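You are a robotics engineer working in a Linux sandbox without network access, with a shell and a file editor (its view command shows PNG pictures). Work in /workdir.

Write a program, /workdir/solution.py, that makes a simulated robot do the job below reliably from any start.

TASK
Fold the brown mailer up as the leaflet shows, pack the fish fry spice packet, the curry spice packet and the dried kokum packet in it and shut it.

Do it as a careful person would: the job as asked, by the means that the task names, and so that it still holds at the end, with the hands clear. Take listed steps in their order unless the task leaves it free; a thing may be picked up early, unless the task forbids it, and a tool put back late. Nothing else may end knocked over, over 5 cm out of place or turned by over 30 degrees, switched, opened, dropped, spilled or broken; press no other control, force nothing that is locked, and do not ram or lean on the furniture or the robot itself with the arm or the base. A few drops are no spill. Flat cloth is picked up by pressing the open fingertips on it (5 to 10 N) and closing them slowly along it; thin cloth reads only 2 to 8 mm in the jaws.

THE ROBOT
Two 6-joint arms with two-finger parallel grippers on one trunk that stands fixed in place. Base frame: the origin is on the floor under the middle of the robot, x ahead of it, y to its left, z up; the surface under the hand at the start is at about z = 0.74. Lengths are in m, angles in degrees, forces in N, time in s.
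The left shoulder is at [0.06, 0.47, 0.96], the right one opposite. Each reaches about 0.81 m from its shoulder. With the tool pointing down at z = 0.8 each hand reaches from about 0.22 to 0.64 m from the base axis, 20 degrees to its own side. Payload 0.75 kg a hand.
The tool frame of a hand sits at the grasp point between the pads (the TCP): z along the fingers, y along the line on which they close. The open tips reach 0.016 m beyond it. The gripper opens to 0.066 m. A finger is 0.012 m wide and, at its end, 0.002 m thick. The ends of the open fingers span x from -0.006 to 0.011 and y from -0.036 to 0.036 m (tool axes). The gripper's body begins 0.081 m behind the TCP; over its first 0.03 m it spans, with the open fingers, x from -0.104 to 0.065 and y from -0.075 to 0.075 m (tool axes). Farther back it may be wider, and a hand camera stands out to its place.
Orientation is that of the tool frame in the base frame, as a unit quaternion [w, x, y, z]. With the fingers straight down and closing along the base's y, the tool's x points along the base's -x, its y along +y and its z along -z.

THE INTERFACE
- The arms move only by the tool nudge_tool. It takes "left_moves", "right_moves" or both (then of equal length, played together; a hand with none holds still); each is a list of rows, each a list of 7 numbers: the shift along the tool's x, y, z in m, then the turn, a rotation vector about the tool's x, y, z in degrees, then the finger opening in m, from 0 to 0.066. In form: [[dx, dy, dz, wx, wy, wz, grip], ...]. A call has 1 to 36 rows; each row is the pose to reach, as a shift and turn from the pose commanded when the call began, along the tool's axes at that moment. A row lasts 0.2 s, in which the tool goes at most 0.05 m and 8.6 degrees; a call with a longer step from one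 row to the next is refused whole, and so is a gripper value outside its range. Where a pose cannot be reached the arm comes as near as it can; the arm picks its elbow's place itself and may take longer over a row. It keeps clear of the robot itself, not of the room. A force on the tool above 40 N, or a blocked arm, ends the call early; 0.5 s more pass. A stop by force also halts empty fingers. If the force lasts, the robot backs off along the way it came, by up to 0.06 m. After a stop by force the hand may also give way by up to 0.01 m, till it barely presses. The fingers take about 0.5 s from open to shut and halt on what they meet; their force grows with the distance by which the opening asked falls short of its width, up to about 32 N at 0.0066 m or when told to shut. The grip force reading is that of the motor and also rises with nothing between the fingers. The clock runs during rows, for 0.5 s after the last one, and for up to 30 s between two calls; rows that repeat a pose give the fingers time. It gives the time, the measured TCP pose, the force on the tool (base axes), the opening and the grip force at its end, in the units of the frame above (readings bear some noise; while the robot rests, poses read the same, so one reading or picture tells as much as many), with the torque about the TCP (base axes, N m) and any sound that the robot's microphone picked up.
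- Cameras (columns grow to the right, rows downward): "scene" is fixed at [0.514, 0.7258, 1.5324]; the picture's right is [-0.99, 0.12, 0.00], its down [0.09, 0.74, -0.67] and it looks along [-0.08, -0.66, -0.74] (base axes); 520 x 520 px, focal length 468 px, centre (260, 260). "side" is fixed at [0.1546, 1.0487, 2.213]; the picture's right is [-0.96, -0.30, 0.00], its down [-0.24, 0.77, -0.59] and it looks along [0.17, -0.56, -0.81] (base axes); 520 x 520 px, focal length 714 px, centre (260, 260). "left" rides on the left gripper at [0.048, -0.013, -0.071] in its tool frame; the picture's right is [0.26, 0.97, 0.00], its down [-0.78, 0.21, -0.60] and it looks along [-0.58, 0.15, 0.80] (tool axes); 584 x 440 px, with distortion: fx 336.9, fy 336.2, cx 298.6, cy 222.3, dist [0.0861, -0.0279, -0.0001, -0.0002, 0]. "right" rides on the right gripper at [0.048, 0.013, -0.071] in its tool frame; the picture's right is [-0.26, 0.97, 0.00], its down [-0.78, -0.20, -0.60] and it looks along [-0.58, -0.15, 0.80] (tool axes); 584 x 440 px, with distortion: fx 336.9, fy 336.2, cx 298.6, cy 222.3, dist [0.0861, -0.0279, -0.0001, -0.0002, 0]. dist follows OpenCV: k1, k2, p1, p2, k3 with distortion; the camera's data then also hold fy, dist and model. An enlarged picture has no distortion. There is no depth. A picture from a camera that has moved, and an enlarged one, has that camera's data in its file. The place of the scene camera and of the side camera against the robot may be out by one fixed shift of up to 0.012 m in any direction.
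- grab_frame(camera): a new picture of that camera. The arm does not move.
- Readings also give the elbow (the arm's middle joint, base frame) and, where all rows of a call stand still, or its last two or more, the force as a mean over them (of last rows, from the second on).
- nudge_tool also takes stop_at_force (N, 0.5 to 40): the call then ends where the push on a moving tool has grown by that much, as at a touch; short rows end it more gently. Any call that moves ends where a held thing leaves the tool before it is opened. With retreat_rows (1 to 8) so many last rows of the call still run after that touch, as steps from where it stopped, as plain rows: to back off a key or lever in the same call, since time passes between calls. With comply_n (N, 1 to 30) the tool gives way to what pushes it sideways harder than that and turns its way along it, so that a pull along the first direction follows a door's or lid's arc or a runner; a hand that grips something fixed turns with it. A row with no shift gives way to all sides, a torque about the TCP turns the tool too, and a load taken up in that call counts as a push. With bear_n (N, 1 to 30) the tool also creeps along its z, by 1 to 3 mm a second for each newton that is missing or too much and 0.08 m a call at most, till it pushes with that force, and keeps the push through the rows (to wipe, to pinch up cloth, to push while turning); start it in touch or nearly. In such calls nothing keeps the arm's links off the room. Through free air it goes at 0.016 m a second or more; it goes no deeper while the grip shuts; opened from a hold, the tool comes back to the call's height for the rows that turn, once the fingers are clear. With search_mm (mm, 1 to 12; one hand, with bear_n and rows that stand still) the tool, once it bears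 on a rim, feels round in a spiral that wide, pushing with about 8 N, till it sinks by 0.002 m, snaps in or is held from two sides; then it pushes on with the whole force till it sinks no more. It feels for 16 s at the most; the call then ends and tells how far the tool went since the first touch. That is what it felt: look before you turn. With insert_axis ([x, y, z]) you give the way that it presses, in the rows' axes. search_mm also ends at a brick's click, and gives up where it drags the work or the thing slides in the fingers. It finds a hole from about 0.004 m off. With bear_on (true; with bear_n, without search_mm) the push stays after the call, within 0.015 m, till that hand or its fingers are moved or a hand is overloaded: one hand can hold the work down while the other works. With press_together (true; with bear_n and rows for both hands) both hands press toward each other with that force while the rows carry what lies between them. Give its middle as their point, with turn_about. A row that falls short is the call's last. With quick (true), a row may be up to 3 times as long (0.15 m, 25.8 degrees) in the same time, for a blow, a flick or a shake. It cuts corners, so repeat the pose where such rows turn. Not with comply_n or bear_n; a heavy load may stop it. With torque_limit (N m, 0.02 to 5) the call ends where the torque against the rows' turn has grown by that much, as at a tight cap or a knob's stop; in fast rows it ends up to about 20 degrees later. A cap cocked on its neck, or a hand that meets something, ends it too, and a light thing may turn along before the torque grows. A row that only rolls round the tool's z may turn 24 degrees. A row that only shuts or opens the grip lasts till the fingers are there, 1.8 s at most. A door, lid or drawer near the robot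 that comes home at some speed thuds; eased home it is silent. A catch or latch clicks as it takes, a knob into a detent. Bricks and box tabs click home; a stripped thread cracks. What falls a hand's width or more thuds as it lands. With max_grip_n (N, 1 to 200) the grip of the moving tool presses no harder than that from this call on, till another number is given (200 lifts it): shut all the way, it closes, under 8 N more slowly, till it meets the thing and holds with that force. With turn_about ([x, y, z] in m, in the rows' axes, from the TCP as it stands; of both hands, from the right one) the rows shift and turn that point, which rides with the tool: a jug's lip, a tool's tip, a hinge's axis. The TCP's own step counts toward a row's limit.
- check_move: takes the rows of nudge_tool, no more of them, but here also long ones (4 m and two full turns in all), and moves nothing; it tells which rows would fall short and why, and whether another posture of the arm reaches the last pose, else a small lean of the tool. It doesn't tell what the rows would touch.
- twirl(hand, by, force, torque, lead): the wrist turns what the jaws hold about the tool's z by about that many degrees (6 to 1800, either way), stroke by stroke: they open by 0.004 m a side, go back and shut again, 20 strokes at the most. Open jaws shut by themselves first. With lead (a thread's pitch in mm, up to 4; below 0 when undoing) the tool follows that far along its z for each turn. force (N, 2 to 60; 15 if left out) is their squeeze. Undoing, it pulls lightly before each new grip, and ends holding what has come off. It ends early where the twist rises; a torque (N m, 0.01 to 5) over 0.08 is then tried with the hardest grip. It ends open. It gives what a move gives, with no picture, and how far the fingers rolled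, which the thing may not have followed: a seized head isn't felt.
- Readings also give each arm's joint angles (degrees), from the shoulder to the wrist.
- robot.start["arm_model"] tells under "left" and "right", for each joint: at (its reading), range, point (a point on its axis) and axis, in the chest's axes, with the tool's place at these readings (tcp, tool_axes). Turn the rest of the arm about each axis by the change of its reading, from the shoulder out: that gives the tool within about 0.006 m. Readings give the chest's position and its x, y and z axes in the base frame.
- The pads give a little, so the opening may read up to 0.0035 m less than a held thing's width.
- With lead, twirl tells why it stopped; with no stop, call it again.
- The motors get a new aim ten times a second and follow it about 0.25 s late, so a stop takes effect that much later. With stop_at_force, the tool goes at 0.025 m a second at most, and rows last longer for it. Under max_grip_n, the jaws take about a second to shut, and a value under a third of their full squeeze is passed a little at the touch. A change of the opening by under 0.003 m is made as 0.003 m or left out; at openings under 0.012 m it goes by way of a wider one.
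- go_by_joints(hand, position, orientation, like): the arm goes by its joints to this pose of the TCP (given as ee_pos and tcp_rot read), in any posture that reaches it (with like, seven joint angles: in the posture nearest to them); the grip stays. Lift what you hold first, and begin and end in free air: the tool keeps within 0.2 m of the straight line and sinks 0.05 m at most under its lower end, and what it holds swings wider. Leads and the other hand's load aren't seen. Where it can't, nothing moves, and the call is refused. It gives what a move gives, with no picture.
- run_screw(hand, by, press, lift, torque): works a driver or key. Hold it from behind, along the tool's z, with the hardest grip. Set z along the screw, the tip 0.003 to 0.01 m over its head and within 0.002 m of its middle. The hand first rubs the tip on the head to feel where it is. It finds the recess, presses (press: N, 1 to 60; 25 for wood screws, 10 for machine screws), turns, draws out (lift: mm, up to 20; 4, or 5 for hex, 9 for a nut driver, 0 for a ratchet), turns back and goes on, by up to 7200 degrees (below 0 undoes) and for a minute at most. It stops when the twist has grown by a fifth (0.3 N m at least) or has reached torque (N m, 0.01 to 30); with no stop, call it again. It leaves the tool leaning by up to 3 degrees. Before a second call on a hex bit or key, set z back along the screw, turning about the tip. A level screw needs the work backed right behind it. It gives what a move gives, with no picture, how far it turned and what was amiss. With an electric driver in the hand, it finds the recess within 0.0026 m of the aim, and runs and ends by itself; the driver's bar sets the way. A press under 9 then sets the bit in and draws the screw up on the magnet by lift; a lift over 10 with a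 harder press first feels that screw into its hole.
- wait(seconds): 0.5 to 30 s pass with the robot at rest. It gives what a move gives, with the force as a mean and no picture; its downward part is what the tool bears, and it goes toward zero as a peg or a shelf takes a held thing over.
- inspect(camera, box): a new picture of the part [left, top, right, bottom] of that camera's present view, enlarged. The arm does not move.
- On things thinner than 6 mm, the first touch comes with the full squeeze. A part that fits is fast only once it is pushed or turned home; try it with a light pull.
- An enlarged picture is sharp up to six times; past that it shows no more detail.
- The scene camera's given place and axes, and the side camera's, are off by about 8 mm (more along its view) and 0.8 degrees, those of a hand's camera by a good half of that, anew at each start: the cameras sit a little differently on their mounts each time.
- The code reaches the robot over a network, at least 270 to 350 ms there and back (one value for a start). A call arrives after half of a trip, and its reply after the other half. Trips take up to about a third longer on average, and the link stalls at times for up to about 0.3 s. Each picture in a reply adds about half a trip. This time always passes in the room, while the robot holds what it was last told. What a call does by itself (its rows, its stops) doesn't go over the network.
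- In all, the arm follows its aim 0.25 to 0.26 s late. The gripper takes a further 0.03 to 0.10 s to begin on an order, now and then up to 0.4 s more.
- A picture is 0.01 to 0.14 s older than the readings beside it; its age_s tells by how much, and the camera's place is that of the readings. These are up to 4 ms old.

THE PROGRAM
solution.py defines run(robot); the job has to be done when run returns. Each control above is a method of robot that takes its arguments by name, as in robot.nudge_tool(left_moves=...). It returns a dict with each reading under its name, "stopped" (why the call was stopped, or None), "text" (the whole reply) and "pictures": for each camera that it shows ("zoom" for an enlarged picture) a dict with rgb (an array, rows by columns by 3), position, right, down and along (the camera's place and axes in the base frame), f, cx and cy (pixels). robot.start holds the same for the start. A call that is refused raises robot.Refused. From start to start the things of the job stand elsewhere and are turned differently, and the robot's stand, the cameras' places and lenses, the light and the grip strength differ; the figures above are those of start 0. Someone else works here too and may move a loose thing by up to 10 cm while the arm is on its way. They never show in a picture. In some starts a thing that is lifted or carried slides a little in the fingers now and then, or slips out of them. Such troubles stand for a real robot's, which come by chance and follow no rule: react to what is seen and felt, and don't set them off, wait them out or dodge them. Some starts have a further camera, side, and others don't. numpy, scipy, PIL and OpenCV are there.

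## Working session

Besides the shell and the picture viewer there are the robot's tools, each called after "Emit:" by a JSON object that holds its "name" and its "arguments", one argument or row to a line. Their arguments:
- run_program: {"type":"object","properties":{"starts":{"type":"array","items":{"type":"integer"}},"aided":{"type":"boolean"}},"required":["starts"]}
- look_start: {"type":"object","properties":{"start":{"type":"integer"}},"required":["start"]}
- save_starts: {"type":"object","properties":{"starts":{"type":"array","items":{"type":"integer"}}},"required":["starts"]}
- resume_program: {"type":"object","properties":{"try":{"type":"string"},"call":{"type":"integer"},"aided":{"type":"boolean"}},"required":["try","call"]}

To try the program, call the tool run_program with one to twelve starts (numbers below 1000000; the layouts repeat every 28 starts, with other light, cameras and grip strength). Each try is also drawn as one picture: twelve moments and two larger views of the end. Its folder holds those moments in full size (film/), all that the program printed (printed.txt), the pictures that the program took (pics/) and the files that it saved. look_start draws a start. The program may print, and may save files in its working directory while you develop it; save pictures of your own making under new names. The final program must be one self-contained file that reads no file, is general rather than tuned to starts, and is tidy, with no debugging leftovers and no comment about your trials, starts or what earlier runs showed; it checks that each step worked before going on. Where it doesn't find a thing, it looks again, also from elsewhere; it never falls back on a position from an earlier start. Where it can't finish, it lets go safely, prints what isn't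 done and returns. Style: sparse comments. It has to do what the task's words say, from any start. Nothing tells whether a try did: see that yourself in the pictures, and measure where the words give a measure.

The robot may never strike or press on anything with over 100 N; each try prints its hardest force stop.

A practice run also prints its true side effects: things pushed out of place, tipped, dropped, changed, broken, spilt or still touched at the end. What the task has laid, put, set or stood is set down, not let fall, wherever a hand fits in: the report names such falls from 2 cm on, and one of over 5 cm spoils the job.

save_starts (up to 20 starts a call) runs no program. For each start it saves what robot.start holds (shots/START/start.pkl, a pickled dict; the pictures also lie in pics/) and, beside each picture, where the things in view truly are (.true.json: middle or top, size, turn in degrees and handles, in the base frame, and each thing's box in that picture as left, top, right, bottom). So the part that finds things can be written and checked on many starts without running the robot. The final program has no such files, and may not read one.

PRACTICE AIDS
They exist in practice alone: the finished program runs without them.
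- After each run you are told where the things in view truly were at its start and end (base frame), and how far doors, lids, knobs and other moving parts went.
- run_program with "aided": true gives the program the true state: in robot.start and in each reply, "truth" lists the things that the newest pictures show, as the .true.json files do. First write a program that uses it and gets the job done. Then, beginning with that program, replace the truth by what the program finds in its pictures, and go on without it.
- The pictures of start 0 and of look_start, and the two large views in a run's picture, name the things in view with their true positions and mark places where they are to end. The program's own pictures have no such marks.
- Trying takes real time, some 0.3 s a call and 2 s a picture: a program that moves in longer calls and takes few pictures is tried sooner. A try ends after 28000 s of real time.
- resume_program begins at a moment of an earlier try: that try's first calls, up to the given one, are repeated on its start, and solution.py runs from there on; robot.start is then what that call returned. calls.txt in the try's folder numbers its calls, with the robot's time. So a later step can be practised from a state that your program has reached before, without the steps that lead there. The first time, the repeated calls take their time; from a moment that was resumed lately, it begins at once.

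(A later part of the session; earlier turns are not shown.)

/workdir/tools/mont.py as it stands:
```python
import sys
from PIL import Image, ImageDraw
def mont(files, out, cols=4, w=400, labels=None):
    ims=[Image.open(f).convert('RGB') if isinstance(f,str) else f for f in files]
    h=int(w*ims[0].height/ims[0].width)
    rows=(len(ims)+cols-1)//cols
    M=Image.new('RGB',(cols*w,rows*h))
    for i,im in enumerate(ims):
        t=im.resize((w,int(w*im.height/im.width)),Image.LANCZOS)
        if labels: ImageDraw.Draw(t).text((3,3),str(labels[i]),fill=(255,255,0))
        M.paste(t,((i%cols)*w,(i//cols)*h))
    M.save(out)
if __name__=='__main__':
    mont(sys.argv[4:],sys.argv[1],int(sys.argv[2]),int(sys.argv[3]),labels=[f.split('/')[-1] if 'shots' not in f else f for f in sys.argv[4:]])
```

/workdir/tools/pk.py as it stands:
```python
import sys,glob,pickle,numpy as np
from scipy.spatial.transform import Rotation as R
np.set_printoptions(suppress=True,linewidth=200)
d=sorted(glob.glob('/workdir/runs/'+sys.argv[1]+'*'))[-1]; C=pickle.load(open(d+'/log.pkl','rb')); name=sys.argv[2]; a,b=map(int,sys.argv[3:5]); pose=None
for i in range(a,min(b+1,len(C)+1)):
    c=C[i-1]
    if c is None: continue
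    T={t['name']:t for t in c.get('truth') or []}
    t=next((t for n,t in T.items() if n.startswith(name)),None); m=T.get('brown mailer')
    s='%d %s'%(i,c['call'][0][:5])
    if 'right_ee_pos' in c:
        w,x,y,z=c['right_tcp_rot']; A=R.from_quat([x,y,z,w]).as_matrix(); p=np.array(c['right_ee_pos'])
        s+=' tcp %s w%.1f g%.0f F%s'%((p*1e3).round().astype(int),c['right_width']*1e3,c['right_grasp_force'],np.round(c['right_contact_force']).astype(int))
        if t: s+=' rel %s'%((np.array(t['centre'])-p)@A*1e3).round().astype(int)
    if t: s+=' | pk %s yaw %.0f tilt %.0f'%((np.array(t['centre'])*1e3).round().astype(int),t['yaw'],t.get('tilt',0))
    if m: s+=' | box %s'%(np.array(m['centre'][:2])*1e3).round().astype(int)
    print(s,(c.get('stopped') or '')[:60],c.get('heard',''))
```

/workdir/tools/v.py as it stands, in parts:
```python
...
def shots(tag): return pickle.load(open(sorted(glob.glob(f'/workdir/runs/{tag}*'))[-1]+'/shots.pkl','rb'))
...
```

```bash
cd /workdir && grep -n -A32 "^def cloud" tools/model.py; cat tools/v.py; python3 - <<'E'
import pickle,numpy as np
from PIL import Image,ImageDraw
S=pickle.load(open('/workdir/runs/090_start114/shots.pkl','rb'))
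S=[s for s in S if 280<s['n']<470 and s['cam']=='right']
print(len(S))
W,H=470,354
o=Image.new('RGB',(W*4,H*2))
for i,s in enumerate([S[k] for k in (1,2,3,4,6,7,11,15)]):
    im=Image.fromarray(s['pic']['rgb']).resize((W,H)); ImageDraw.Draw(im).text((5,5),str(s['n']),fill=(255,0,0)); o.paste(im,(i%4*W,i//4*H))
o.save('/workdir/view/a.png'); print({k:v for k,v in S[1]['T'].items() if 'packet' in k or 'tray' in k})
E
python3 tools/pk.py 090_start114 curry 278 286; python3 tools/pk.py 090_start114 fish 243 250
```

```text
40:def cloud(w,hand='left',h=.005):
41-    P=[];S=[]
42-    for s in np.arange(0,.0971,h*.8):
43-        x0,x1=-.006-.316*min(s,.076),.006+.276*min(s,.076); y0,y1=w/2+.052*s,w/2+.002+.36*min(s,.065)
44-        for k in(1,-1):
45-            for x in(x0,(x0+x1)/2,x1):
46-                for y in(y0,y1): P.append([x,k*y,.016-s]); S.append(s)
47-    cy=-.013*SIDE[hand]
48-    B=np.vstack([_box((-.025,.025),(-.075,.075),(-.107,-.081),h),_box((-.04,.03),(-.035,.035),(-.14,-.107),h*1.5),_box((-.108,-.06),(-.022,.022),(-.14,-.09),h),_box((-.06,-.03),(-.022,.022),(-.14,-.11),h*1.5),_box((.04,.065),(cy-.018,cy+.018),(-.097,-.071),h),_box((-.03,.03),(-.035,.035),(-.225,-.14),h*2)])
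49-    return np.vstack([P,B]),np.r_[S,np.full(len(B),.1)]
50-def clear(p,R,w,A,hand='left',skip=.012,only=None):
51-    C,S=cloud(w,hand); X=p+C@R.T; F=frames(A); X=X[S>=skip]
52-    d={n:pdist(X,F,n).min() for n in PANELS}; d['table']=X[:,2].min()
53-    return d
54-def show(scenes,out='/workdir/view/m1.png',views=((0,0),(90,0),(0,90)),px=220,k=520,c=(0,0,.1)):
55-    im=Image.new('RGB',(px*len(scenes),px*len(views)),'white'); D=ImageDraw.Draw(im)
56-    for i,(A,hands,*lab) in enumerate(scenes):
57-        F=frames(A)
58-        for j,(az,el) in enumerate(views):
59-            V=Rz(az)@Ry(el); f=lambda X:[(i*px+px/2-k*q[1],j*px+px/2-k*q[2]) for q in (np.atleast_2d(X)-c)@V]
60-            for n,pp in PANELS.items():
61-                R,t=F[n]; Q=f(np.c_[pp[3],np.zeros(len(pp[3]))]@R.T+t); D.line(Q+Q[:1],fill=(160,90,0))
62-            for p,R,w,h in hands:
63-                for u,v in f(p+cloud(w,h)[0]@R.T): D.point((u,v),fill=(0,0,200) if h=='left' else (0,120,0))
64-        if lab: D.text((i*px+3,3),str(lab[0]),fill='black')
65-    im.save(out)
66-def plan(way,hand,c,yaw,azs=range(-180,180,15),tilts=range(0,71,10),rolls=range(-180,180,45),cap=.02,lam=.00004,ign=()):
67-    """way: (tip point in box frame, tip offset y, opening, angles, ignored panels)"""
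68-    G=[(a,t,r) for a in azs for t in tilts for r in rolls if t>0 or a==list(azs)[0] or (a-list(azs)[0])<45]
69-    Rs=np.array([tool(*g) for g in G]); M=Rz(yaw); cost=[]; Q=[]; info=[]
70-    for P,y,w,A,ig in way:
71-        C,S=cloud(w,hand,.008); keep=S>=.008; sl=np.arange(.002,.05,.002); C=np.vstack([C[keep]-[0,y,.016],np.outer(sl,[0,0,-1])]); S=np.r_[S[keep],sl]; F=frames(A)
72-        q=[ik(hand,np.array(c)+M@(np.array(P)-R@[0,y,.016]),M@R) for R in Rs]; ok=np.array([x is not None and 12<x[4]<115 and abs(x[5])<160 and abs(x[3])<160 and x[2]>20 for x in q])
import sys,pickle,glob,time,json; sys.path.insert(0,'/workdir/tools')
for f in sorted(glob.glob('/workdir/src/[a-x]*.py')): exec(compile(open(f).read(),f,'exec'))
from PIL import Image
from mont import mont
np.set_printoptions(precision=4,suppress=True,linewidth=200)
def shots(tag): return pickle.load(open(sorted(glob.glob(f'/workdir/runs/{tag}*'))[-1]+'/shots.pkl','rb'))
def draw(pic,k=2):
    im=cv2.resize(pic.rgb,None,fx=k,fy=k); ends,nr,use,pl,odds,pred=pic.shown
    for e,n,u,p,o,d in zip(ends,nr,use,pl,odds,pred):
        if np.abs(e).max()>2000: continue
        hit=u and (np.abs(p-d)<2.5)[o>1].any(); a,b=((e+n*d+.5)*k).astype(int)
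        cv2.line(im,tuple(a),tuple(b),(0,255,0) if hit else (255,0,0) if u else (0,80,255),1)
    return Image.fromarray(im)
def truth(n):
    return {t['name']:t for f in glob.glob(f'/workdir/shots/{n}/pics/*.true.json') for t in json.load(open(f))['things']}
BEFORE=[]; SHOTS=[]
def note(*a): pass
Scene.report=lambda s,a:None
class Replay:
    def __init__(s,state): s.start=state; s.shot=None
    def grab_frame(s,camera): return {'pictures':{camera:s.shot}}
69
{'fish fry spice packet': {'name': 'fish fry spice packet', 'centre': [0.328, 0.119, 0.751], 'size': [0.1, 0.056, 0.016], 'yaw': 94.0, 'tilt': 0, 'foot_top_z': [0.743, 0.759]}, 'curry spice packet': {'name': 'curry spice packet', 'centre': [0.393, -0.149, 0.766], 'size': [0.1, 0.056, 0.016], 'yaw': 80.0, 'tilt': 16, 'foot_top_z': [0.743, 0.789]}, 'dried kokum packet': {'name': 'dried kokum packet', 'centre': [0.359, -0.197, 0.752], 'size': [0.1, 0.056, 0.016], 'yaw': 42.0, 'tilt': 0, 'foot_top_z': [0.744, 0.76]}, 'narrow parcel tray': {'name': 'narrow parcel tray', 'centre': [0.42, -0.269, 0.745], 'size': [0.16, 0.3, 0.011], 'yaw': 40.0, 'tilt': 0, 'foot_top_z': [0.74, 0.751]}}
278 nudge tcp [ 440 -247  765] w66.1 g0 F[-2 -1  1] rel [32 -3  3] | pk [ 420 -269  752] yaw 36 tilt 0 | box [328 115]  
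279 nudge tcp [ 441 -246  765] w55.5 g16 F[-2 -1  2] rel [33 -1  2] | pk [ 419 -267  752] yaw 37 tilt 0 | box [328 115]  
280 nudge tcp [ 440 -249  826] w55.5 g15 F[ 0  0 -3] rel [34  0  2] | pk [ 416 -269  814] yaw 37 tilt 0 | box [328 115]  
281 nudge tcp [ 346 -102  876] w33.1 g0 F[ 0  0 -2] rel [ 90 -46  79] | pk [ 393 -149  766] yaw 80 tilt 16 | box [328 115] stopped in row 8 (right hand): the held thing left the tool; 
282 nudge tcp [329 140 894] w0.0 g2 F[-4 -7  0] rel [321 -23 -24] | pk [ 393 -149  766] yaw 80 tilt 16 | box [328 115]  
283 nudge tcp [330 140 891] w61.6 g0 F[-3 -5 -1] rel [319 -23 -24] | pk [ 393 -149  766] yaw 80 tilt 16 | box [328 115]  
284 nudge tcp [330 140 891] w61.6 g0 F[-3 -5  0] rel [319 -22 -24] | pk [ 393 -149  766] yaw 80 tilt 16 | box [328 115]  
285 nudge tcp [310  18 933] w66.1 g0 F[3 6 0] rel [183 -85 148] | pk [ 393 -149  766] yaw 80 tilt 16 | box [328 115]  
286 go_by tcp [303  18 930] w66.1 g0 F[2 6 1] rel [180 -93 148] | pk [ 393 -149  766] yaw 80 tilt 16 | box [328 115]  
243 nudge tcp [ 501 -321  767] w66.1 g0 F[-3 -1  1] rel [30  1 11] | pk [ 482 -341  752] yaw 43 tilt 0 | box [326 117]  
244 nudge tcp [ 503 -319  766] w55.5 g15 F[-3  0  2] rel [31  1 11] | pk [ 482 -341  752] yaw 43 tilt 0 | box [326 117]  
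245 nudge tcp [ 501 -321  830] w50.9 g0 F[ 0  0 -3] rel [20 -1 77] | pk [ 494 -331  752] yaw 42 tilt 0 | box [326 117]  
246 nudge tcp [ 501 -321  831] w35.7 g0 F[ 1  1 -2] rel [20 -1 77] | pk [ 494 -331  752] yaw 42 tilt 0 | box [326 117] stopped in row 1 (right hand): the held thing left the tool; 
247 nudge tcp [328 138 892] w0.0 g11 F[-4 -7  0] rel [ 496 -111  -94] | pk [ 494 -331  752] yaw 42 tilt 0 | box [326 117]  
248 nudge tcp [330 140 893] w61.2 g0 F[-1  0  0] rel [ 498 -107  -91] | pk [ 494 -331  752] yaw 42 tilt 0 | box [326 117]  
249 nudge tcp [330 140 892] w61.2 g0 F[-2 -1  0] rel [ 498 -107  -91] | pk [ 494 -331  752] yaw 42 tilt 0 | box [326 117]  
250 nudge tcp [300  18 933] w66.1 g0 F[ 3  4 -1] rel [ 354 -212  149] | pk [ 494 -331  752] yaw 42 tilt 0 | box [326 117]  
```

View /workdir/view/a.png

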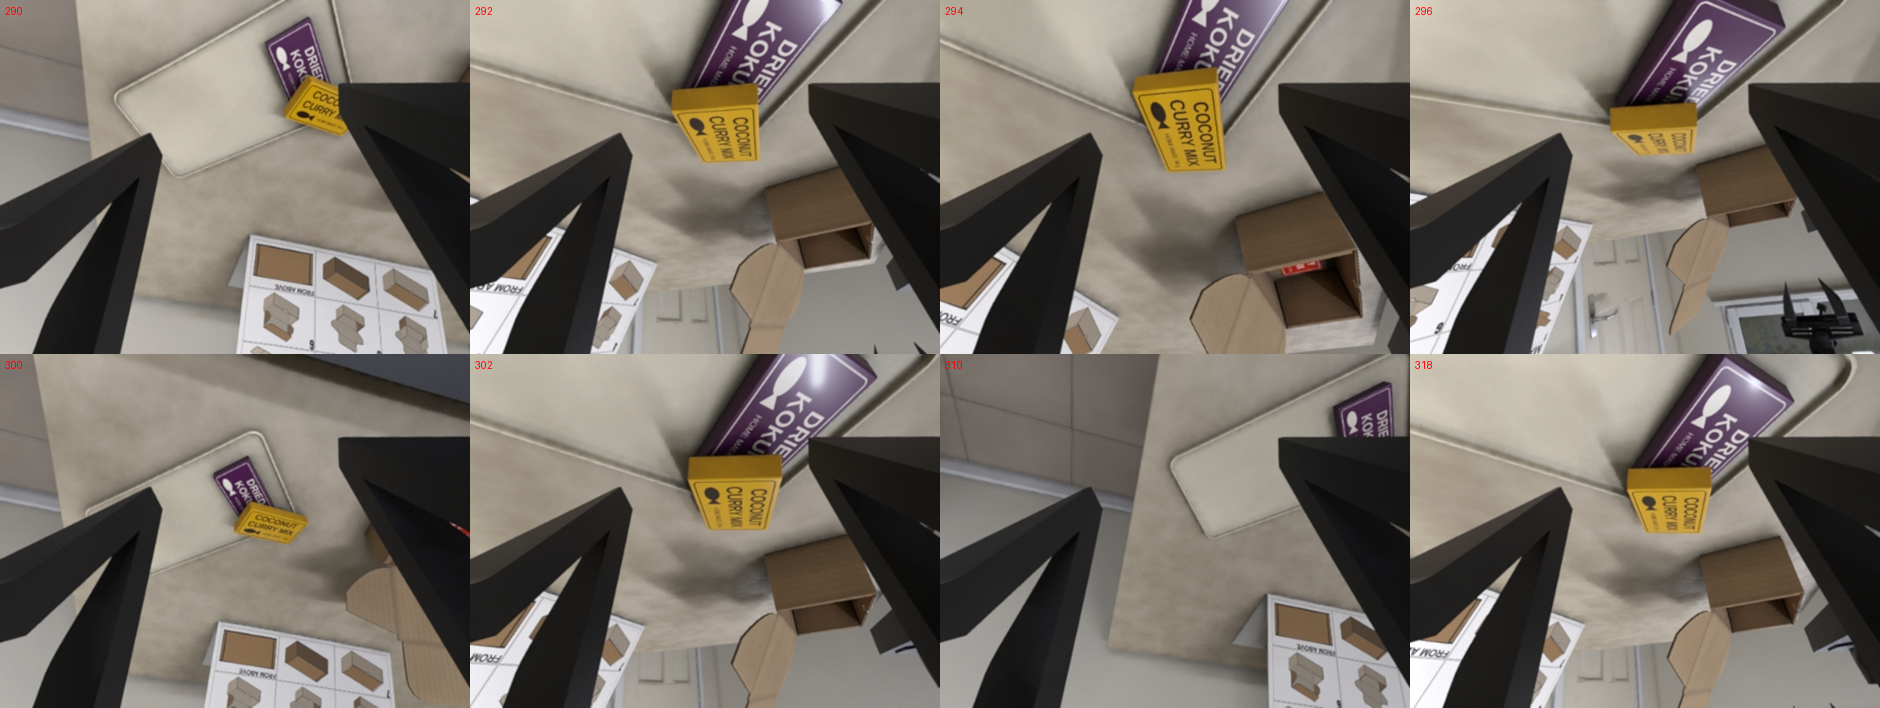

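```bash
cd /workdir; wc -l src/*.py; cat src/m_steps.py
```

```text
  309 src/a_core.py
   53 src/b_model.py
  385 src/c_sight.py
   59 src/d_packets.py
  877 src/m_steps.py
   15 src/n_run.py
   89 src/z_dev.py
 1787 total


# ---------------------------------------------------------------- the job

class Job:
    """Points and leans are given in the mailer's frame for the left hand, and are mirrored for the right."""

    WORK = np.array([0.385, 0.235, -4])
    HOME = np.array([0.33, 0.11, 2])
    LID_VIEW = (-0.02, 0.005, 0.065), -60, 65, 0.31

    def __init__(self, robot):
        self.rig = Rig(robot)
        self.left, self.right = self.rig.left, self.rig.right
        self.scene = Scene(self.rig)
        self.spots, self.packed, self.folded = {}, [], set()
        self.doubts, self.source, self.held = {}, None, np.zeros(3)

    def place(self, point, pose=None):
        x, y, yaw = self.scene.pose if pose is None else pose
        return np.array([x, y, TABLE]) + rot_z(yaw) @ point

    def local(self, point):
        return rot_z(-self.scene.pose[2]) @ (point - self.place((0, 0, 0)))

    def towards(self, arm, vector):
        return rot_z(self.scene.pose[2]) @ (np.array(vector, float) * [1, arm.side, 1])

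    def at(self, arm, point, lean, grip=0.0, finger=0):
        """Pose with one fingertip, or the middle between both, at a point."""
        mirror = np.diag([1, arm.side, 1])
        axes = rot_z(self.scene.pose[2]) @ mirror @ (tool(*lean) if np.ndim(lean) == 1 else lean) @ mirror
        return self.place(mirror @ point) - axes @ (TIP + [0, arm.side * finger * grip / 2, 0]), axes, grip

    def view(self, arm, point, heading, slant, distance):
        spot = self.place(np.array(point) * [1, arm.side, 1])
        return arm.viewing(spot, self.scene.pose[2] + arm.side * heading, slant, distance)

    def look(self, arm, *view, still=False, **guesses):
        """Look at the mailer from a view or from where the hand is, and failing that from farther away."""
        if view:
            arm.travel(self.view(arm, *view))
        if not still:
            self.scene.loosen()
        if self.scene.look(arm, **guesses):
            return
        for heading in (-60, -30, -85):
            arm.travel(self.view(arm, (0.03, 0.03, 0.04), heading, 40, 0.42))
            self.scene.loosen()
            if self.scene.look(arm, **{**guesses, 'shift': 0.2, 'turn': 60}):
                return
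        raise Trouble('the mailer is not to be seen')

    def press(self, poses, force):
        """Bring hands down on what lies at their poses and keep them pressing: {arm: pose}."""
        poses = {arm: (p + UP * lowest(axes), axes, grip) for arm, (p, axes, grip) in poses.items()}
        self.rig.go({arm: [(p + UP * 0.008, *rest)] for arm, (p, *rest) in poses.items()})
        self.rig.go({arm: [pose] for arm, pose in poses.items()}, push=-UP * force, step=0.004)
        for _ in range(3):
            gaps = {arm: max(-0.004, arm.aim[0][2] - arm.read()[0][2]) for arm in poses}
            if max(map(abs, gaps.values())) < 0.002:
                return
            self.rig.go({arm: [arm.shifted(UP * (z - gap)) for z in (0.002, 0)] for arm, gap in gaps.items()},
                        push=-UP * force)

    def hold(self, arm, point, lean, *view, force=18, **guesses):
        """Press on a point of the mailer with one hand, and see with the other that it is there."""
        for _ in range(3):
            p, axes, grip = self.at(arm, point, lean)
            far = np.linalg.norm(p - arm.aim[0]) > 0.045
            if arm.push.any():
                self.leave(arm, height=0.05 if far else 0.01)
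            if far:
                arm.travel((p + UP * 0.09, axes, grip))
            self.press({arm: (p, axes, grip)}, force)
            self.look(self.right if arm is self.left else self.left, *view, **guesses)
            note('hold off', ((arm.read()[0] - self.at(arm, point, lean)[0]) @ rot_z(self.scene.pose[2]) * 1e3).round())  #dev
            if np.linalg.norm((self.at(arm, point, lean)[0] - arm.read()[0])[:2]) < 0.013:
                return
        raise Trouble('the mailer cannot be held down')

    def park(self, arm):
        return np.array([0.3, 0.3 * arm.side + 0.08, 0.98]), tool(-45 * arm.side), OPEN

    def leave(self, *arms, height=0.1):
        self.rig.go({arm: [(arm.read()[0] + UP * z, *arm.aim[1:]) for z in (0, 0.004, height)] for arm in arms})

    def step_aside(self):
        if self.right.push.any():
            self.leave(self.right, height=0.002)
            self.right.go(self.right.shifted(self.towards(self.right, (0, 0.09, 0.06))))

    def slide(self, goal, left_pins):
        """Pin flat parts of the mailer with both hands and move it to goal (x, y, yaw)."""
        start = self.scene.pose
        steps = np.linspace(start, start + 1.1 * (goal - start), 5)
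        paths = {}
        for arm, pins in ((self.left, left_pins), (self.right, ((0, -0.215), (0, -0.14), (0.088, -0.12), (0, -0.07)))):
            for pin in pins:
                path = [arm.pointing(self.place([*pin, 2 * HALF], step)) for step in steps]
                if all(clear_of_stand(p, axes) and arm.solve(p, axes) is not None
                       and np.linalg.norm((p - arm.shoulder)[:2]) > 0.295 for p, axes, _ in path):
                    paths[arm] = path
                    break
            else:
                raise Trouble('the mailer is out of reach')
        self.step_aside()
        self.rig.travel({arm: (path[0][0] + UP * 0.09, *path[0][1:]) for arm, path in paths.items()})
        self.press({arm: path[0] for arm, path in paths.items()}, 9)
        moves = {arm: (arm.sent, []) for arm in paths}
        heights = {arm: arm.read()[0][2] - path[0][0][2] - lowest(path[0][1]) for arm, path in paths.items()}
        for i in range(5):
            for arm, path in paths.items():
                p, axes, grip = path[i]
                way = (path[max(i, 1)][0] - path[max(i, 1) - 1][0]) * [1, 1, 0]
                height = heights[arm] + lowest(axes)
                moves[arm][1].extend(arm.rows([(p + UP * height, axes, grip)], step=0.007,
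                                              push=9 * (0.4 * way / (np.linalg.norm(way) + 0.002) - UP), dwell=0.2))
            count = max(len(rows) for _, rows in moves.values())
            for _, rows in moves.values():
                rows.extend(rows[-1:] * (count - len(rows)))
        self.rig.play(moves, bear_n=7)
        self.leave(*paths)
        self.left.unsure = self.right.unsure = True
        self.scene.expect_pose(goal, 0.005 + 0.15 * np.linalg.norm((goal - start)[:2]), 2 + 0.15 * abs(goal - start)[2])

    def near(self, goal, slack=1):
        """Whether the mailer is near goal; away from the right arm it may be off by less."""
        off = (self.scene.pose - goal) / [0.012, 0.01, 4]
        return max(*np.abs(off), off @ [0.7, 1.3, 0]) < slack

    def bring(self, goal, slack=1, pins=((0, 0.225), (0.035, 0.215), (-0.012, 0.03), (0.005, 0.01))):
        """Slide the mailer, with its side flaps still flat, until it is near goal."""
        for _ in range(4):
            if self.near(goal, slack):
                return
            self.slide(goal, pins)
            self.look(self.left, (0.05, 0.04, 0.03), -55, 45, 0.32)
            slack = 1.2
        if not self.near(goal, 2):
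            raise Trouble('the mailer does not slide into place')

    def pry(self, edge, length, angle):
        """Slide an open left fingertip along the table against a flat flap's edge and lift that by friction."""
        arm, way = self.left, self.towards(self.left, (0, -1, 0))
        p, axes, _ = self.at(arm, (*edge, 0), (-90, 7, -90), OPEN, 1)
        goal = self.place((*edge, 0))

        def pose(ahead, height):
            return p + way * ahead + UP * height, axes, OPEN

        arm.travel(pose(-0.011, 0.07))
        arm.go(pose(-0.011, 0.02), pose(-0.009, 0.008), step=0.015)
        arm.go(pose(-0.007, 0), push=-UP * 4, step=0.003)
        floor = min(0.001, (arm.tip(1) - goal)[2])
        L = []; rec = lambda: L.append('%.1f/%.1f' % tuple((arm.tip(1) - goal) @ np.column_stack([way, UP]) * 1e3)); rec()  #dev
        arm.go(pose(0, floor), push=way * 8 - UP * 3.5, step=0.002, dwell=0.2)
        rec()  #dev
        ahead, start, rows = np.clip((arm.tip(1) - goal) @ way, 0, 0.004), arm.sent, []
        for a in np.radians(np.r_[0, 4, 9:angle:8, angle]):
            rows += arm.rows([pose(ahead + length * (1 - np.cos(a)), floor + length * np.sin(a))],
                             push=7 * (way * np.cos(a) - UP * np.sin(a)))
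        self.rig.play({arm: (start, rows)})
        rec(); self.mark('pried ' + ' '.join(L))  #dev
        arm.go(arm.shifted(-way * 0.004 + UP * 0.002), arm.shifted(-way * 0.025 + UP * 0.02))

    def lift_flap(self, creases, edge, length, angle, least, heading=-45, tries=2):
        """Pry a flap on the left up, and tell whether its creases are seen to stay bent by the least angle."""
        guesses = np.array([0, 2.5, 1.7]) * least / len(creases)
        for tried in range(tries):
            self.pry(edge, length, angle + 3 * tried)
            self.look(self.left, (*edge, 0), heading - 30 * (tried % 2), 33, 0.23, **dict.fromkeys(creases, guesses))
            if sum(self.scene.angles[name] for name in creases) > least:
                return True
        return False

    def find(self):
        self.scene.expect_pose((0.35, 0.18, 0), 0.1, 30)
        self.right.jump(self.park(self.right))
        self.left.jump(self.view(self.left, (0.04, 0, 0), -35, 25, 0.42))
        self.look(self.left, shift=0.2, turn=60)
        self.look(self.left, (0.05, 0, 0), -80, 50, 0.3, still=True)
        self.look(self.left, (0.08, 0.03, 0), 0, 40, 0.26, still=True)
        self.left.travel(self.view(self.left, (0.05, 0, 0), -60, 45, 0.4))
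        yaw = self.scene.pose[2]
        self.look(self.right, (0.03, 0.05, 0), yaw - 90, 55, 0.3, still=True)
        self.look(self.right, (0.03, 0.08, 0), yaw - 35, 45, 0.27, still=True)

    def by_flap(self, name, point, skew, roll=-90, **angles):
        """Pose of the left hand that pinches a flap on the left, for these crease angles."""
        axes, shift = frames(angles)[name]
        return self.at(self.left, axes @ [*point, 0] + shift, axes @ tool(skew - 90, 90, roll))

    def by_wing(self, *stations):
        return [self.by_flap('lwing', (0.18, 0.12), -max(0, back + lid - 30) / 2, back=back, lid=lid, lwing=wing)
                for back, lid, wing in stations]

    def lead(self, there, dwell, back, rise=0.0):
        """Pinch a flap on the left at the first pose, lead it there slowly, pause, and let it go on the way back."""
        arm, (p, axes, _) = self.left, there[0]
        away = self.towards(arm, (0, 0.045, rise))
        arm.travel((p + away + UP * 0.04, axes, 0.036))
        arm.go((p + away, axes, 0.036), (p, axes, 0.036), step=0.015)
        arm.go((p, axes, 0.0), dwell=0.4)
        self.mark('pinched %.1f' % (arm.width() * 1e3))  #dev
        if 0.001 < arm.width() < 0.006:
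            arm.go(*there[1:], step=0.006, dwell=dwell)
            self.mark('farthest w %.1f' % (arm.width() * 1e3))  #dev
            arm.go(*back, step=0.02)
        arm.go(arm.shifted(grip=0.036))
        arm.go(arm.shifted(self.towards(arm, (0, 0.07, 0.03))))

    def raise_back(self):
        """Lift the back wall by the lid's left wing, far enough for the lid to clear what stands behind it."""
        self.bring(np.array([np.clip(self.scene.pose[0] - 0.02, 0.295, 0.34), 0.24, 0]), 1,
                   [(0.175, 0.12), (0.09, 0.12), (0, 0.14), (0.015, 0.02)])
        self.left.travel(self.view(self.left, (0.08, 0.05, 0), -50, 35, 0.32))
        if self.scene.angles['lwing'] < 18:
            self.hold(self.right, (0.09, 0.12, 0.003), (-58, 42, 0))
            self.lift_flap(['lwing'], (0.182, 0.1555), 0.0631, 54, 15)
        self.hold(self.right, (max(-0.01, 0.305 - self.scene.pose[0]), 0.05, 0.003), (-50, 42, 0))
        stations = [(self.scene.angles['back'], 0, 45), (22, 7, 40), (45, 7, 30), (70, 3, 20), (100, -10, 10)]
        self.lead(self.by_wing(*stations), 2, self.by_wing((70, -5, 15), (50, -3, 20)), 0.012)
        self.leave(self.right)
        self.scene.expect(8, lid=-3, lwing=10)
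        self.look(self.left, (0.06, 0.03, 0.04), -60, 50, 0.32, back=(0, 25, 45))

    def set_back(self):
        """Bend the back wall well past upright, so that it stays up."""
        self.bring(self.WORK + [0.012, 0, -2])
        self.hold(self.right, (-0.028, 0.06, 0.003), (-62, 45, 0))
        back, lid = self.scene.angles['back'], self.scene.angles['lid']
        stations = [(75, -5, 15), (92, -12, 10), (112, -30, 5), (132, -48, 0), (158, -68, -10), (168, -74, -12)]
        self.lead(self.by_wing((back, lid, 22 if back < 55 else 5), *(s for s in stations if s[0] > back + 25)),
                  6, self.by_wing((135, -58, -10), (110, -48, -10), (84, -35, -5)))
        self.leave(self.right, height=0.04)
        self.scene.expect(10, lwing=0, rwing=-5, lbe=-15, rbe=-15)
        self.look(self.left, (0.04, 0.03, 0.05), -60, 55, 0.32, back=(42, 65, 80), lid=(-3, -20, -30))

    def back_wall(self):
        self.doubts = dict(back=(0, 25, 45, 65, 80), lid=(0, 0, -3, -20, -30))
        for attempt in range(7):
            if self.folded or self.scene.angles['back'] > (72 if attempt < 4 else 66):
                return
            if self.scene.angles['back'] < 22:
                self.raise_back()
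            else:
                self.set_back()
        raise Trouble('the back wall does not stay up')

    def pushing(self, arm, angles, name, edge, depth, lean, grip, finger, aside=0):
        """Pose in which a finger's flank bears on a panel's free edge, or its tip on the panel's outer face."""
        axes, shift = frames(angles)[name]
        heading, tilt = lean
        flank = tool(heading, tilt + (5 if finger > 0 else -20))[:, 2]
        way = flank if flank @ axes[:, 2] < 0 else axes @ rot_z(heading)[:, 0]
        tip = axes @ [*edge, -HALF] + shift + depth * way - 0.003 * (finger < 0) * tool(heading, tilt + 90)[:, 2]
        return self.at(arm, tip, rot(np.radians(aside) * rot_z(heading)[:, 0]) @ tool(heading, tilt, -90), grip, finger)

    def lift_front(self):
        """Lift the front wall by its left ear, far enough for a finger to get under it."""
        def by_ear(*stations):
            return [self.by_flap('lfe', (-0.092, 0.123), 0.6 * front, front=front, lfe=ear) for front, ear in stations]

        self.hold(self.right, (0.018, 0.068, 0.003), (-76, 46, 0), (-0.06, 0.1, 0), -60, 40, 0.26)
        if self.scene.angles['lfe'] < 20:
            self.lift_flap(['lfe'], (-0.085, 0.148), 0.048, 66, 15, -85)
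        self.lead(by_ear((self.scene.angles['front'], 50), (25, 50), (50, 45), (68, 35)), 1,
                  by_ear((45, 30), (32, 28)), 0.012)
        self.scene.expect(8, lfe=25)
        self.look(self.left, (-0.06, 0.03, 0.02), -85, 45, 0.26, front=(0, 22))

    def sweep_front(self):
< truncated lines 283-592 >
...self.latch(self.right)
        self.left.go(self.left.aim, push=-UP * 17, dwell=0.6)
        self.mark('firm')  #dev
        self.leave(self.left, self.right, height=0.07)
        zoom(self)  #dev

    def glance(self, point, *view):
        """Look at a part of the table with the right hand and remember the packets there."""
        self.right.travel(self.right.viewing(np.array(point), *view))
        self.scene.snap(self.right)
        fits = {name: self.scene.packet(name, TABLE + 0.012) for name in PACKETS if name not in self.packed}
        self.spots.update({name: spot for name, (spot, share) in fits.items()
                           if share > (0.7 if name in self.spots else 0.45)})
        note('glance', *['%s %.2f %s' % (k[:4], s, '' if x is None else terr(k, x)) for k, (x, s) in fits.items()])  #dev
        return fits

    def handling(self, spot):
        """Heading, tilt and pose for taking a packet, and the pose for laying it in; None where it is out of reach.

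        The fingers do not fit down to the mailer's floor, so a low packet is held near one end and set on the other.
        """
        arm, floor = self.right, 2 * HALF + PACKET[2] * len(self.packed)
        x, y, _ = self.local(spot[:3])
        if -0.13 < x < 0.2 and y > -0.17:
            return None
        options = []
        for heading, end, lean, extra in product((spot[3], spot[3] + 180), (1, -1), range(14, 32, 3),
                                                 (0, 0.008, 0.016, 0.022)):
            height = max(0.038, floor + 0.0065) + extra
            pitch = np.degrees(np.arcsin((height - floor - 0.0065) / 0.078))
            tilt, along = lean - end * pitch, end * (0.028 if pitch > 1 else 0.01)
            tips = (spot[:3] + rot_z(heading) @ [along, 0, -0.001], self.place((0, along, height)))
            take, lay = ((tip - axes @ TIP, axes, 0.0)
                         for tip, axes in zip(tips, (tool(heading, tilt), tool(self.scene.pose[2] + 90, lean))))
            joints = [arm.solve(p + UP * z, axes)
                      for (p, axes, _), rise in ((take, 0.05), (lay, 0.1)) for z in (0, rise)]
            off_stand = take[0][0] - 0.11 * take[1][0, 2] > 0.255
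            if all(q is not None and q[2] > 28 for q in joints) and tilt < 42 and off_stand:
                strain = 0.1 * abs(joints[0][5] - joints[2][5]) + 6 * max(0, 24 - joints[1][4])
                options.append((abs(tilt) + lean + 3000 * extra + strain, heading, tilt, take, lay))
        return min(options, key=lambda option: option[0])[1:] if options else None

    def locate(self, name):
        """Find a packet, and measure it from close by with the hand turned as for taking it."""
        for overview in ((0.47, -0.24), (0.36, -0.2), (0.5, -0.4), (0.56, -0.1), (0.33, -0.42), (0.4, 0.05)):
            if name not in self.spots:
                self.glance((*overview, TABLE), 30, 27, 0.42)
            for slant, least in ((27, 0.68), (12, 0.68), (40, 0.68), (27, 0.55)):
                if name not in self.spots:
                    break
                guess = self.spots[name]
                heading, tilt = (self.handling(guess) or (30, 20))[:2]
                spot, share = self.glance(guess[:3], heading, min(tilt + slant, 70), 0.23)[name]
                if share > least and np.linalg.norm(spot[:2] - guess[:2]) < 0.03:
                    del self.spots[name]
                    return spot
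            self.spots.pop(name, None)
        raise Trouble(f'the {name} packet is not to be seen')

    def pull(self, spot):
        """Drag a packet with a fingertip to the nearest place where it can be taken."""
        arm, ways = self.right, [rot_z(heading)[:, 0] for heading in range(0, 360, 30)]
        for length in (0.012, 0.025, 0.04, 0.06, 0.1):
            good = [way for way in ways if self.handling(spot + np.r_[way * length, 0])]
            if good:
                break
        else:
            raise Trouble('a packet is out of reach')
        way = max(good, key=lambda way: way @ sum(good))
        pose = arm.pointing(spot[:3] + UP * PACKET[2] / 2)
        arm.travel((pose[0] + UP * 0.06, *pose[1:]))
        self.press({arm: pose}, 5)
        arm.go(arm.shifted(way * (length + 0.018)), push=2.5 * way - 5 * UP, step=0.008)
        self.leave(arm)

    def take(self, pose):
        """Grasp a packet and lift it; tell whether it is held."""
        arm, (p, axes, _) = self.right, pose
        arm.travel((p - axes[:, 2] * 0.05, axes, OPEN))
        arm.go((p - axes[:, 2] * 0.018, axes, OPEN), step=0.015, dwell=0.2)
        arm.settle()
        arm.go((p, axes, OPEN), step=0.005)
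        self.mark('down %s' % ((arm.read()[0] - pose[0]) @ axes * 1e3).round(1))  #dev
        if arm.read()[0][2] < p[2] + 0.005:
            arm.grip(0, 18)
        self.mark('gripped %.1f' % (arm.width() * 1e3))  #dev
        if not self.holding():
            arm.grip(OPEN)
        arm.go(arm.shifted(UP * 0.02), arm.shifted(UP * 0.065), step=0.02)
        return self.holding()

    def holding(self):
        return 0.048 < self.right.width() < 0.061

    def lay(self, pose):
        """Carry the held packet in from the right, past the lid, and set it down in the mailer."""
        arm, (p, axes, _) = self.right, pose
        above = p + UP * (TABLE + 0.13 - (p + axes @ TIP)[2])
        beside = above + self.towards(arm, (-0.01, 0.22, 0))
        arm.go(*arm.route((beside, axes, 0.0)), (above, axes, 0.0), step=0.045, turn=8.4)
        if self.holding():
            arm.go((p + UP * 0.03, axes, 0.0), step=0.02)
            arm.settle()
            arm.go((p, axes, 0.0), step=0.006)
            self.mark('laid %s w %.1f' % (((arm.read()[0] - pose[0]) * 1e3).round(1), arm.width() * 1e3))  #dev
        arm.grip(0.061)
        arm.go((above, axes, 0.061), step=0.02)

    def inside(self, name):
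        """Look into the mailer and tell whether the packet lies there."""
        self.look(self.right, (0, 0, 0.03), -80, 35, 0.27)
        spot, share = self.scene.packet(name, TABLE + 0.011 + PACKET[2] * len(self.packed))
        note('inside', name, share, '' if spot is None else terr(name, spot), tpack(name))  #dev
        return share > 0.3 and np.all(np.abs(self.local(spot[:3])) < [0.04, 0.07, 0.065])

    def pack(self):
        arm = self.right
        self.doubts, self.spots = {}, {}
        self.rig.travel({self.left: self.view(self.left, (0, 0.1, 0.03), -80, 50, 0.36),
                         arm: self.view(arm, (0, 0, 0.03), -80, 35, 0.27)})
        self.look(arm)
        self.put_home()
        waiting, postponed = [name for name in PACKETS if name not in self.packed], set()
        for _ in range(10):
            name = waiting[0]
            arm.travel(self.view(arm, (0, 0.2, 0.03), -60, 30, 0.3))
            spot = self.locate(name)
            plan = self.handling(spot)
            if plan is None:
                if name in postponed or len(waiting) == 1:
                    self.pull(spot)
                else:
                    postponed.add(name)
                    waiting.append(waiting.pop(0))
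                continue
            self.source = plan[2]
            if self.take(plan[2]):
                self.lay(plan[3])
            self.source = None
            if self.inside(name):
                self.packed.append(waiting.pop(0))
            if not waiting:
                zoom(self)  #dev
                return
        raise Trouble(f'the {waiting[0]} packet is not in the mailer')

    def fold_tuck(self):
        """Bend the tuck flap in, and leave the lid upright."""
        def by_tuck(*stations):
            return [self.by_flap('tuck', (0.264, 0.066), 0, 90, back=89, lid=lid, tuck=tuck) for lid, tuck in stations]

        self.doubts = dict(lid=(-30, 3, 25, 50, 90), tuck=(0, 70, 70, 65, 88))
        winged = max(self.scene.angles['lwing'], self.scene.angles['rwing']) > 50
        if self.scene.angles['lid'] > 15:
            self.look(self.left, *self.LID_VIEW, trust=10, **self.doubts)
        elif not winged:
            self.put_home()
        for _ in range(4):
            lid, tuck = self.scene.angles['lid'], self.scene.angles['tuck']
            if tuck > 55 and (-8 < lid < 15 or lid > 60):
                return
            if not self.right.push.any():
                self.hold_wall(self.right, (0.08, 0.03, 0.13), -45, 65, 0.3)
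                lid, tuck = self.scene.angles['lid'], self.scene.angles['tuck']
            if winged:
                self.lead(by_tuck((lid, tuck), (lid / 2, 75), (-2, 80)), 2, by_tuck((3, 70)))
                self.folded -= {'lwing', 'rwing'}
            else:
                self.lead(by_tuck((lid, tuck), (lid + 10, max(tuck, 30)), (-8, max(tuck, 60)), (4, 95), (16, 130)), 3,
                          by_tuck((8, 100), (3, 75)))
                self.scene.expect(8, lwing=-5, rwing=-5)
            self.look(self.left, (0.04, 0.03, 0.12), -55, 70, 0.3, lid=(lid, 3, 3, 3), tuck=(tuck, 45, 90, 72))
        raise Trouble('the tuck flap does not stay bent')

    def fold_wing(self, arm, other):
        """Fold a lid wing in; the other hand bears on the front wall's middle, or the mailer would turn about it."""
        def stand_by():
            if other.push.any():
                self.leave(other, height=0.04)
            other.travel(self.at(other, (-0.065, 0.17, 0.15), lean))

        name, lean = arm.name[0] + 'wing', (-38, 38, 0)
        if name in self.folded:
            return
        self.doubts = {name: (0, 30, 70)}
        for _ in range(3):
            stand_by()
            self.hold(other, (-0.042, 0, 0.067), lean, (0.04, 0.05, 0.11), -55, 70, 0.28, force=13)
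            now = self.scene.angles
            lid = max(now['lid'] + 4, 3)
            crease = on({**now, 'lid': lid}, 'lid', 0.172, 0.0924)
            if self.fold_in(arm, crease, rot_y(90 - now['back'] - lid), -1, (0.052, 0.036), 1.7):
                self.folded.add(name)
                self.scene.expect(2, **{name: 94, 'lid': lid - 4})
                return stand_by()
            self.scene.expect(8, lid=lid)
            self.take_stock()
        raise Trouble(f'the {arm.name} wing does not fold in')

    def left_wing(self):
        self.fold_wing(self.left, self.right)

    def right_wing(self):
        self.fold_wing(self.right, self.left)
        self.right.travel(self.park(self.right))
        zoom(self)  #dev

    def ridge(self, lid, tuck, on_lid, on_tuck, gap=0.0):
        """Pose of the left hand with one fingertip on the lid's outer face and the other on the tuck flap's."""
        angles = {'back': 89, 'lid': lid, 'tuck': tuck}
        a, b = (on(angles, name, 0.224 + x, 0.02, -0.003 - gap) for name, x in (('lid', -on_lid), ('tuck', on_tuck)))
        lean = rot_y(-np.degrees(np.arctan2(a[2] - b[2], a[0] - b[0]))) @ tool(-90, np.interp(lid, (0, 40), (35, 8)), 0)
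        return self.at(self.left, a, lean, min(OPEN, np.linalg.norm(a - b)), 1)

    def on_lid(self, lid, turn):
        point = on({'back': 89, 'lid': lid}, 'lid', 0.188, 0.02, -0.004)
        return self.at(self.left, point, rot_y(turn) @ tool(-90, 8, 0), OPEN, 1)

    def lower_lid(self):
        """Bring the lid down with the tuck flap held well in, so that it passes behind the front wall."""
        arm, lid, tuck = self.left, self.scene.angles['lid'], self.scene.angles['tuck']
        p, axes, grip = self.ridge(lid, tuck, 0.02, 0.035, 0.007)
        arm.travel((p - 0.06 * axes[:, 2] + UP * 0.03, axes, grip))
        arm.go((p - 0.03 * axes[:, 2], axes, grip), (p, axes, grip), step=0.015)
        self.mark('astride')  #dev
        stations = (15, tuck, 0.025, 0.036), (28, 95, 0.032, 0.038), (38, 116, 0.036, 0.038)
        arm.go(*(self.ridge(*station) for station in stations), step=0.008, turn=5)
        self.mark('tuck in')  #dev
        for station in ((50, 116, 0.036, 0.038), (66, 111, 0.036, 0.035)):
            arm.go(self.ridge(*station), push=-UP * 2.5, step=0.005)
            self.mark((station, (arm.read()[0] - arm.aim[0]).round(3)))  #dev

    def shut(self):
        arm, self.doubts = self.left, dict(lid=(3, 25, 50, 75, 90), tuck=(70, 70, 65, 95, 88))
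        self.look(arm, (0.02, 0.05, 0.11), -65, 65, 0.28)
        if self.scene.angles['lid'] < 60:
            self.lower_lid()
        else:
            p, axes, grip = self.on_lid(73, -12)
            arm.travel((p + UP * 0.05, axes, grip))
        for station in ((73, -12), (82, 0), (91, 8)):
            arm.go(self.on_lid(*station), push=-UP * 3, step=0.006, turn=4)
            self.mark((station, (arm.read()[0] - arm.aim[0]).round(3)))  #dev
        arm.go(arm.aim, push=-UP * 10, dwell=2)
        self.mark('pressed %d' % self.rig.clicks)  #dev
        self.leave(arm)
        self.mark('left')  #dev
        self.scene.expect(5, lwing=92, rwing=92)
        self.look(arm, *self.LID_VIEW, trust=15, lid=(25, 50, 75, 90), tuck=(72, 60, 95, 90))
        zoom(self)  #dev
        if self.scene.angles['back'] + self.scene.angles['lid'] < 175:
            raise Trouble('the lid does not stay shut')

    def withdraw(self):
        """Put back a packet that is still held, let go of the mailer and take both hands away."""
        if self.source and self.holding():
            p, axes, _ = self.source
            self.leave(self.right, height=max(0.005, TABLE + 0.15 - self.right.read()[0][2]))
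            self.right.go(*self.right.route((p + UP * 0.06, axes, 0.0)), (p, axes, 0.0), step=0.02)
            self.right.grip(OPEN)
        self.source = None
        for arm in sorted((self.left, self.right), key=lambda arm: arm.push.any()):
            p, axes = arm.read()
            grip = min(OPEN, arm.width() + 0.02 * (arm.width() > 0.001))
            arm.go((p, axes, grip), dwell=0.4)
            if p[2] < TABLE + 0.2:
                back = p - 0.04 * axes[:, 2] + UP * 0.01
                arm.go((p + UP * 0.003, axes, grip), (back, axes, grip), (back + UP * 0.06, axes, grip), step=0.02)
        for arm in (self.left, self.right):
            arm.travel(self.park(arm))

    def take_stock(self):
        self.withdraw()
        self.look(self.left, (0.04, 0.03, 0.05), -60, 50, 0.34, **self.doubts)

    def carry_out(self, steps, tries=5):
        """Go through steps; after trouble, let go, see how things stand and go through them again."""
        for tried in range(tries):
            try:
                if tried:
                    self.take_stock()
                for step in steps:
                    step(self)
                return
            except Trouble:
                if tried == tries - 1:
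                    raise

    TASKS = {
        'find the mailer': (find,),
        'fold up the front, back and left walls': (back_wall, front_wall, hold_front, left_ears, left_side, left_latch),
        'fold up the right wall': (right_ears, right_flap, right_side, right_latch),
        'pack the packets': (pack,),
        'shut the lid': (fold_tuck, left_wing, right_wing, shut),
    }
```

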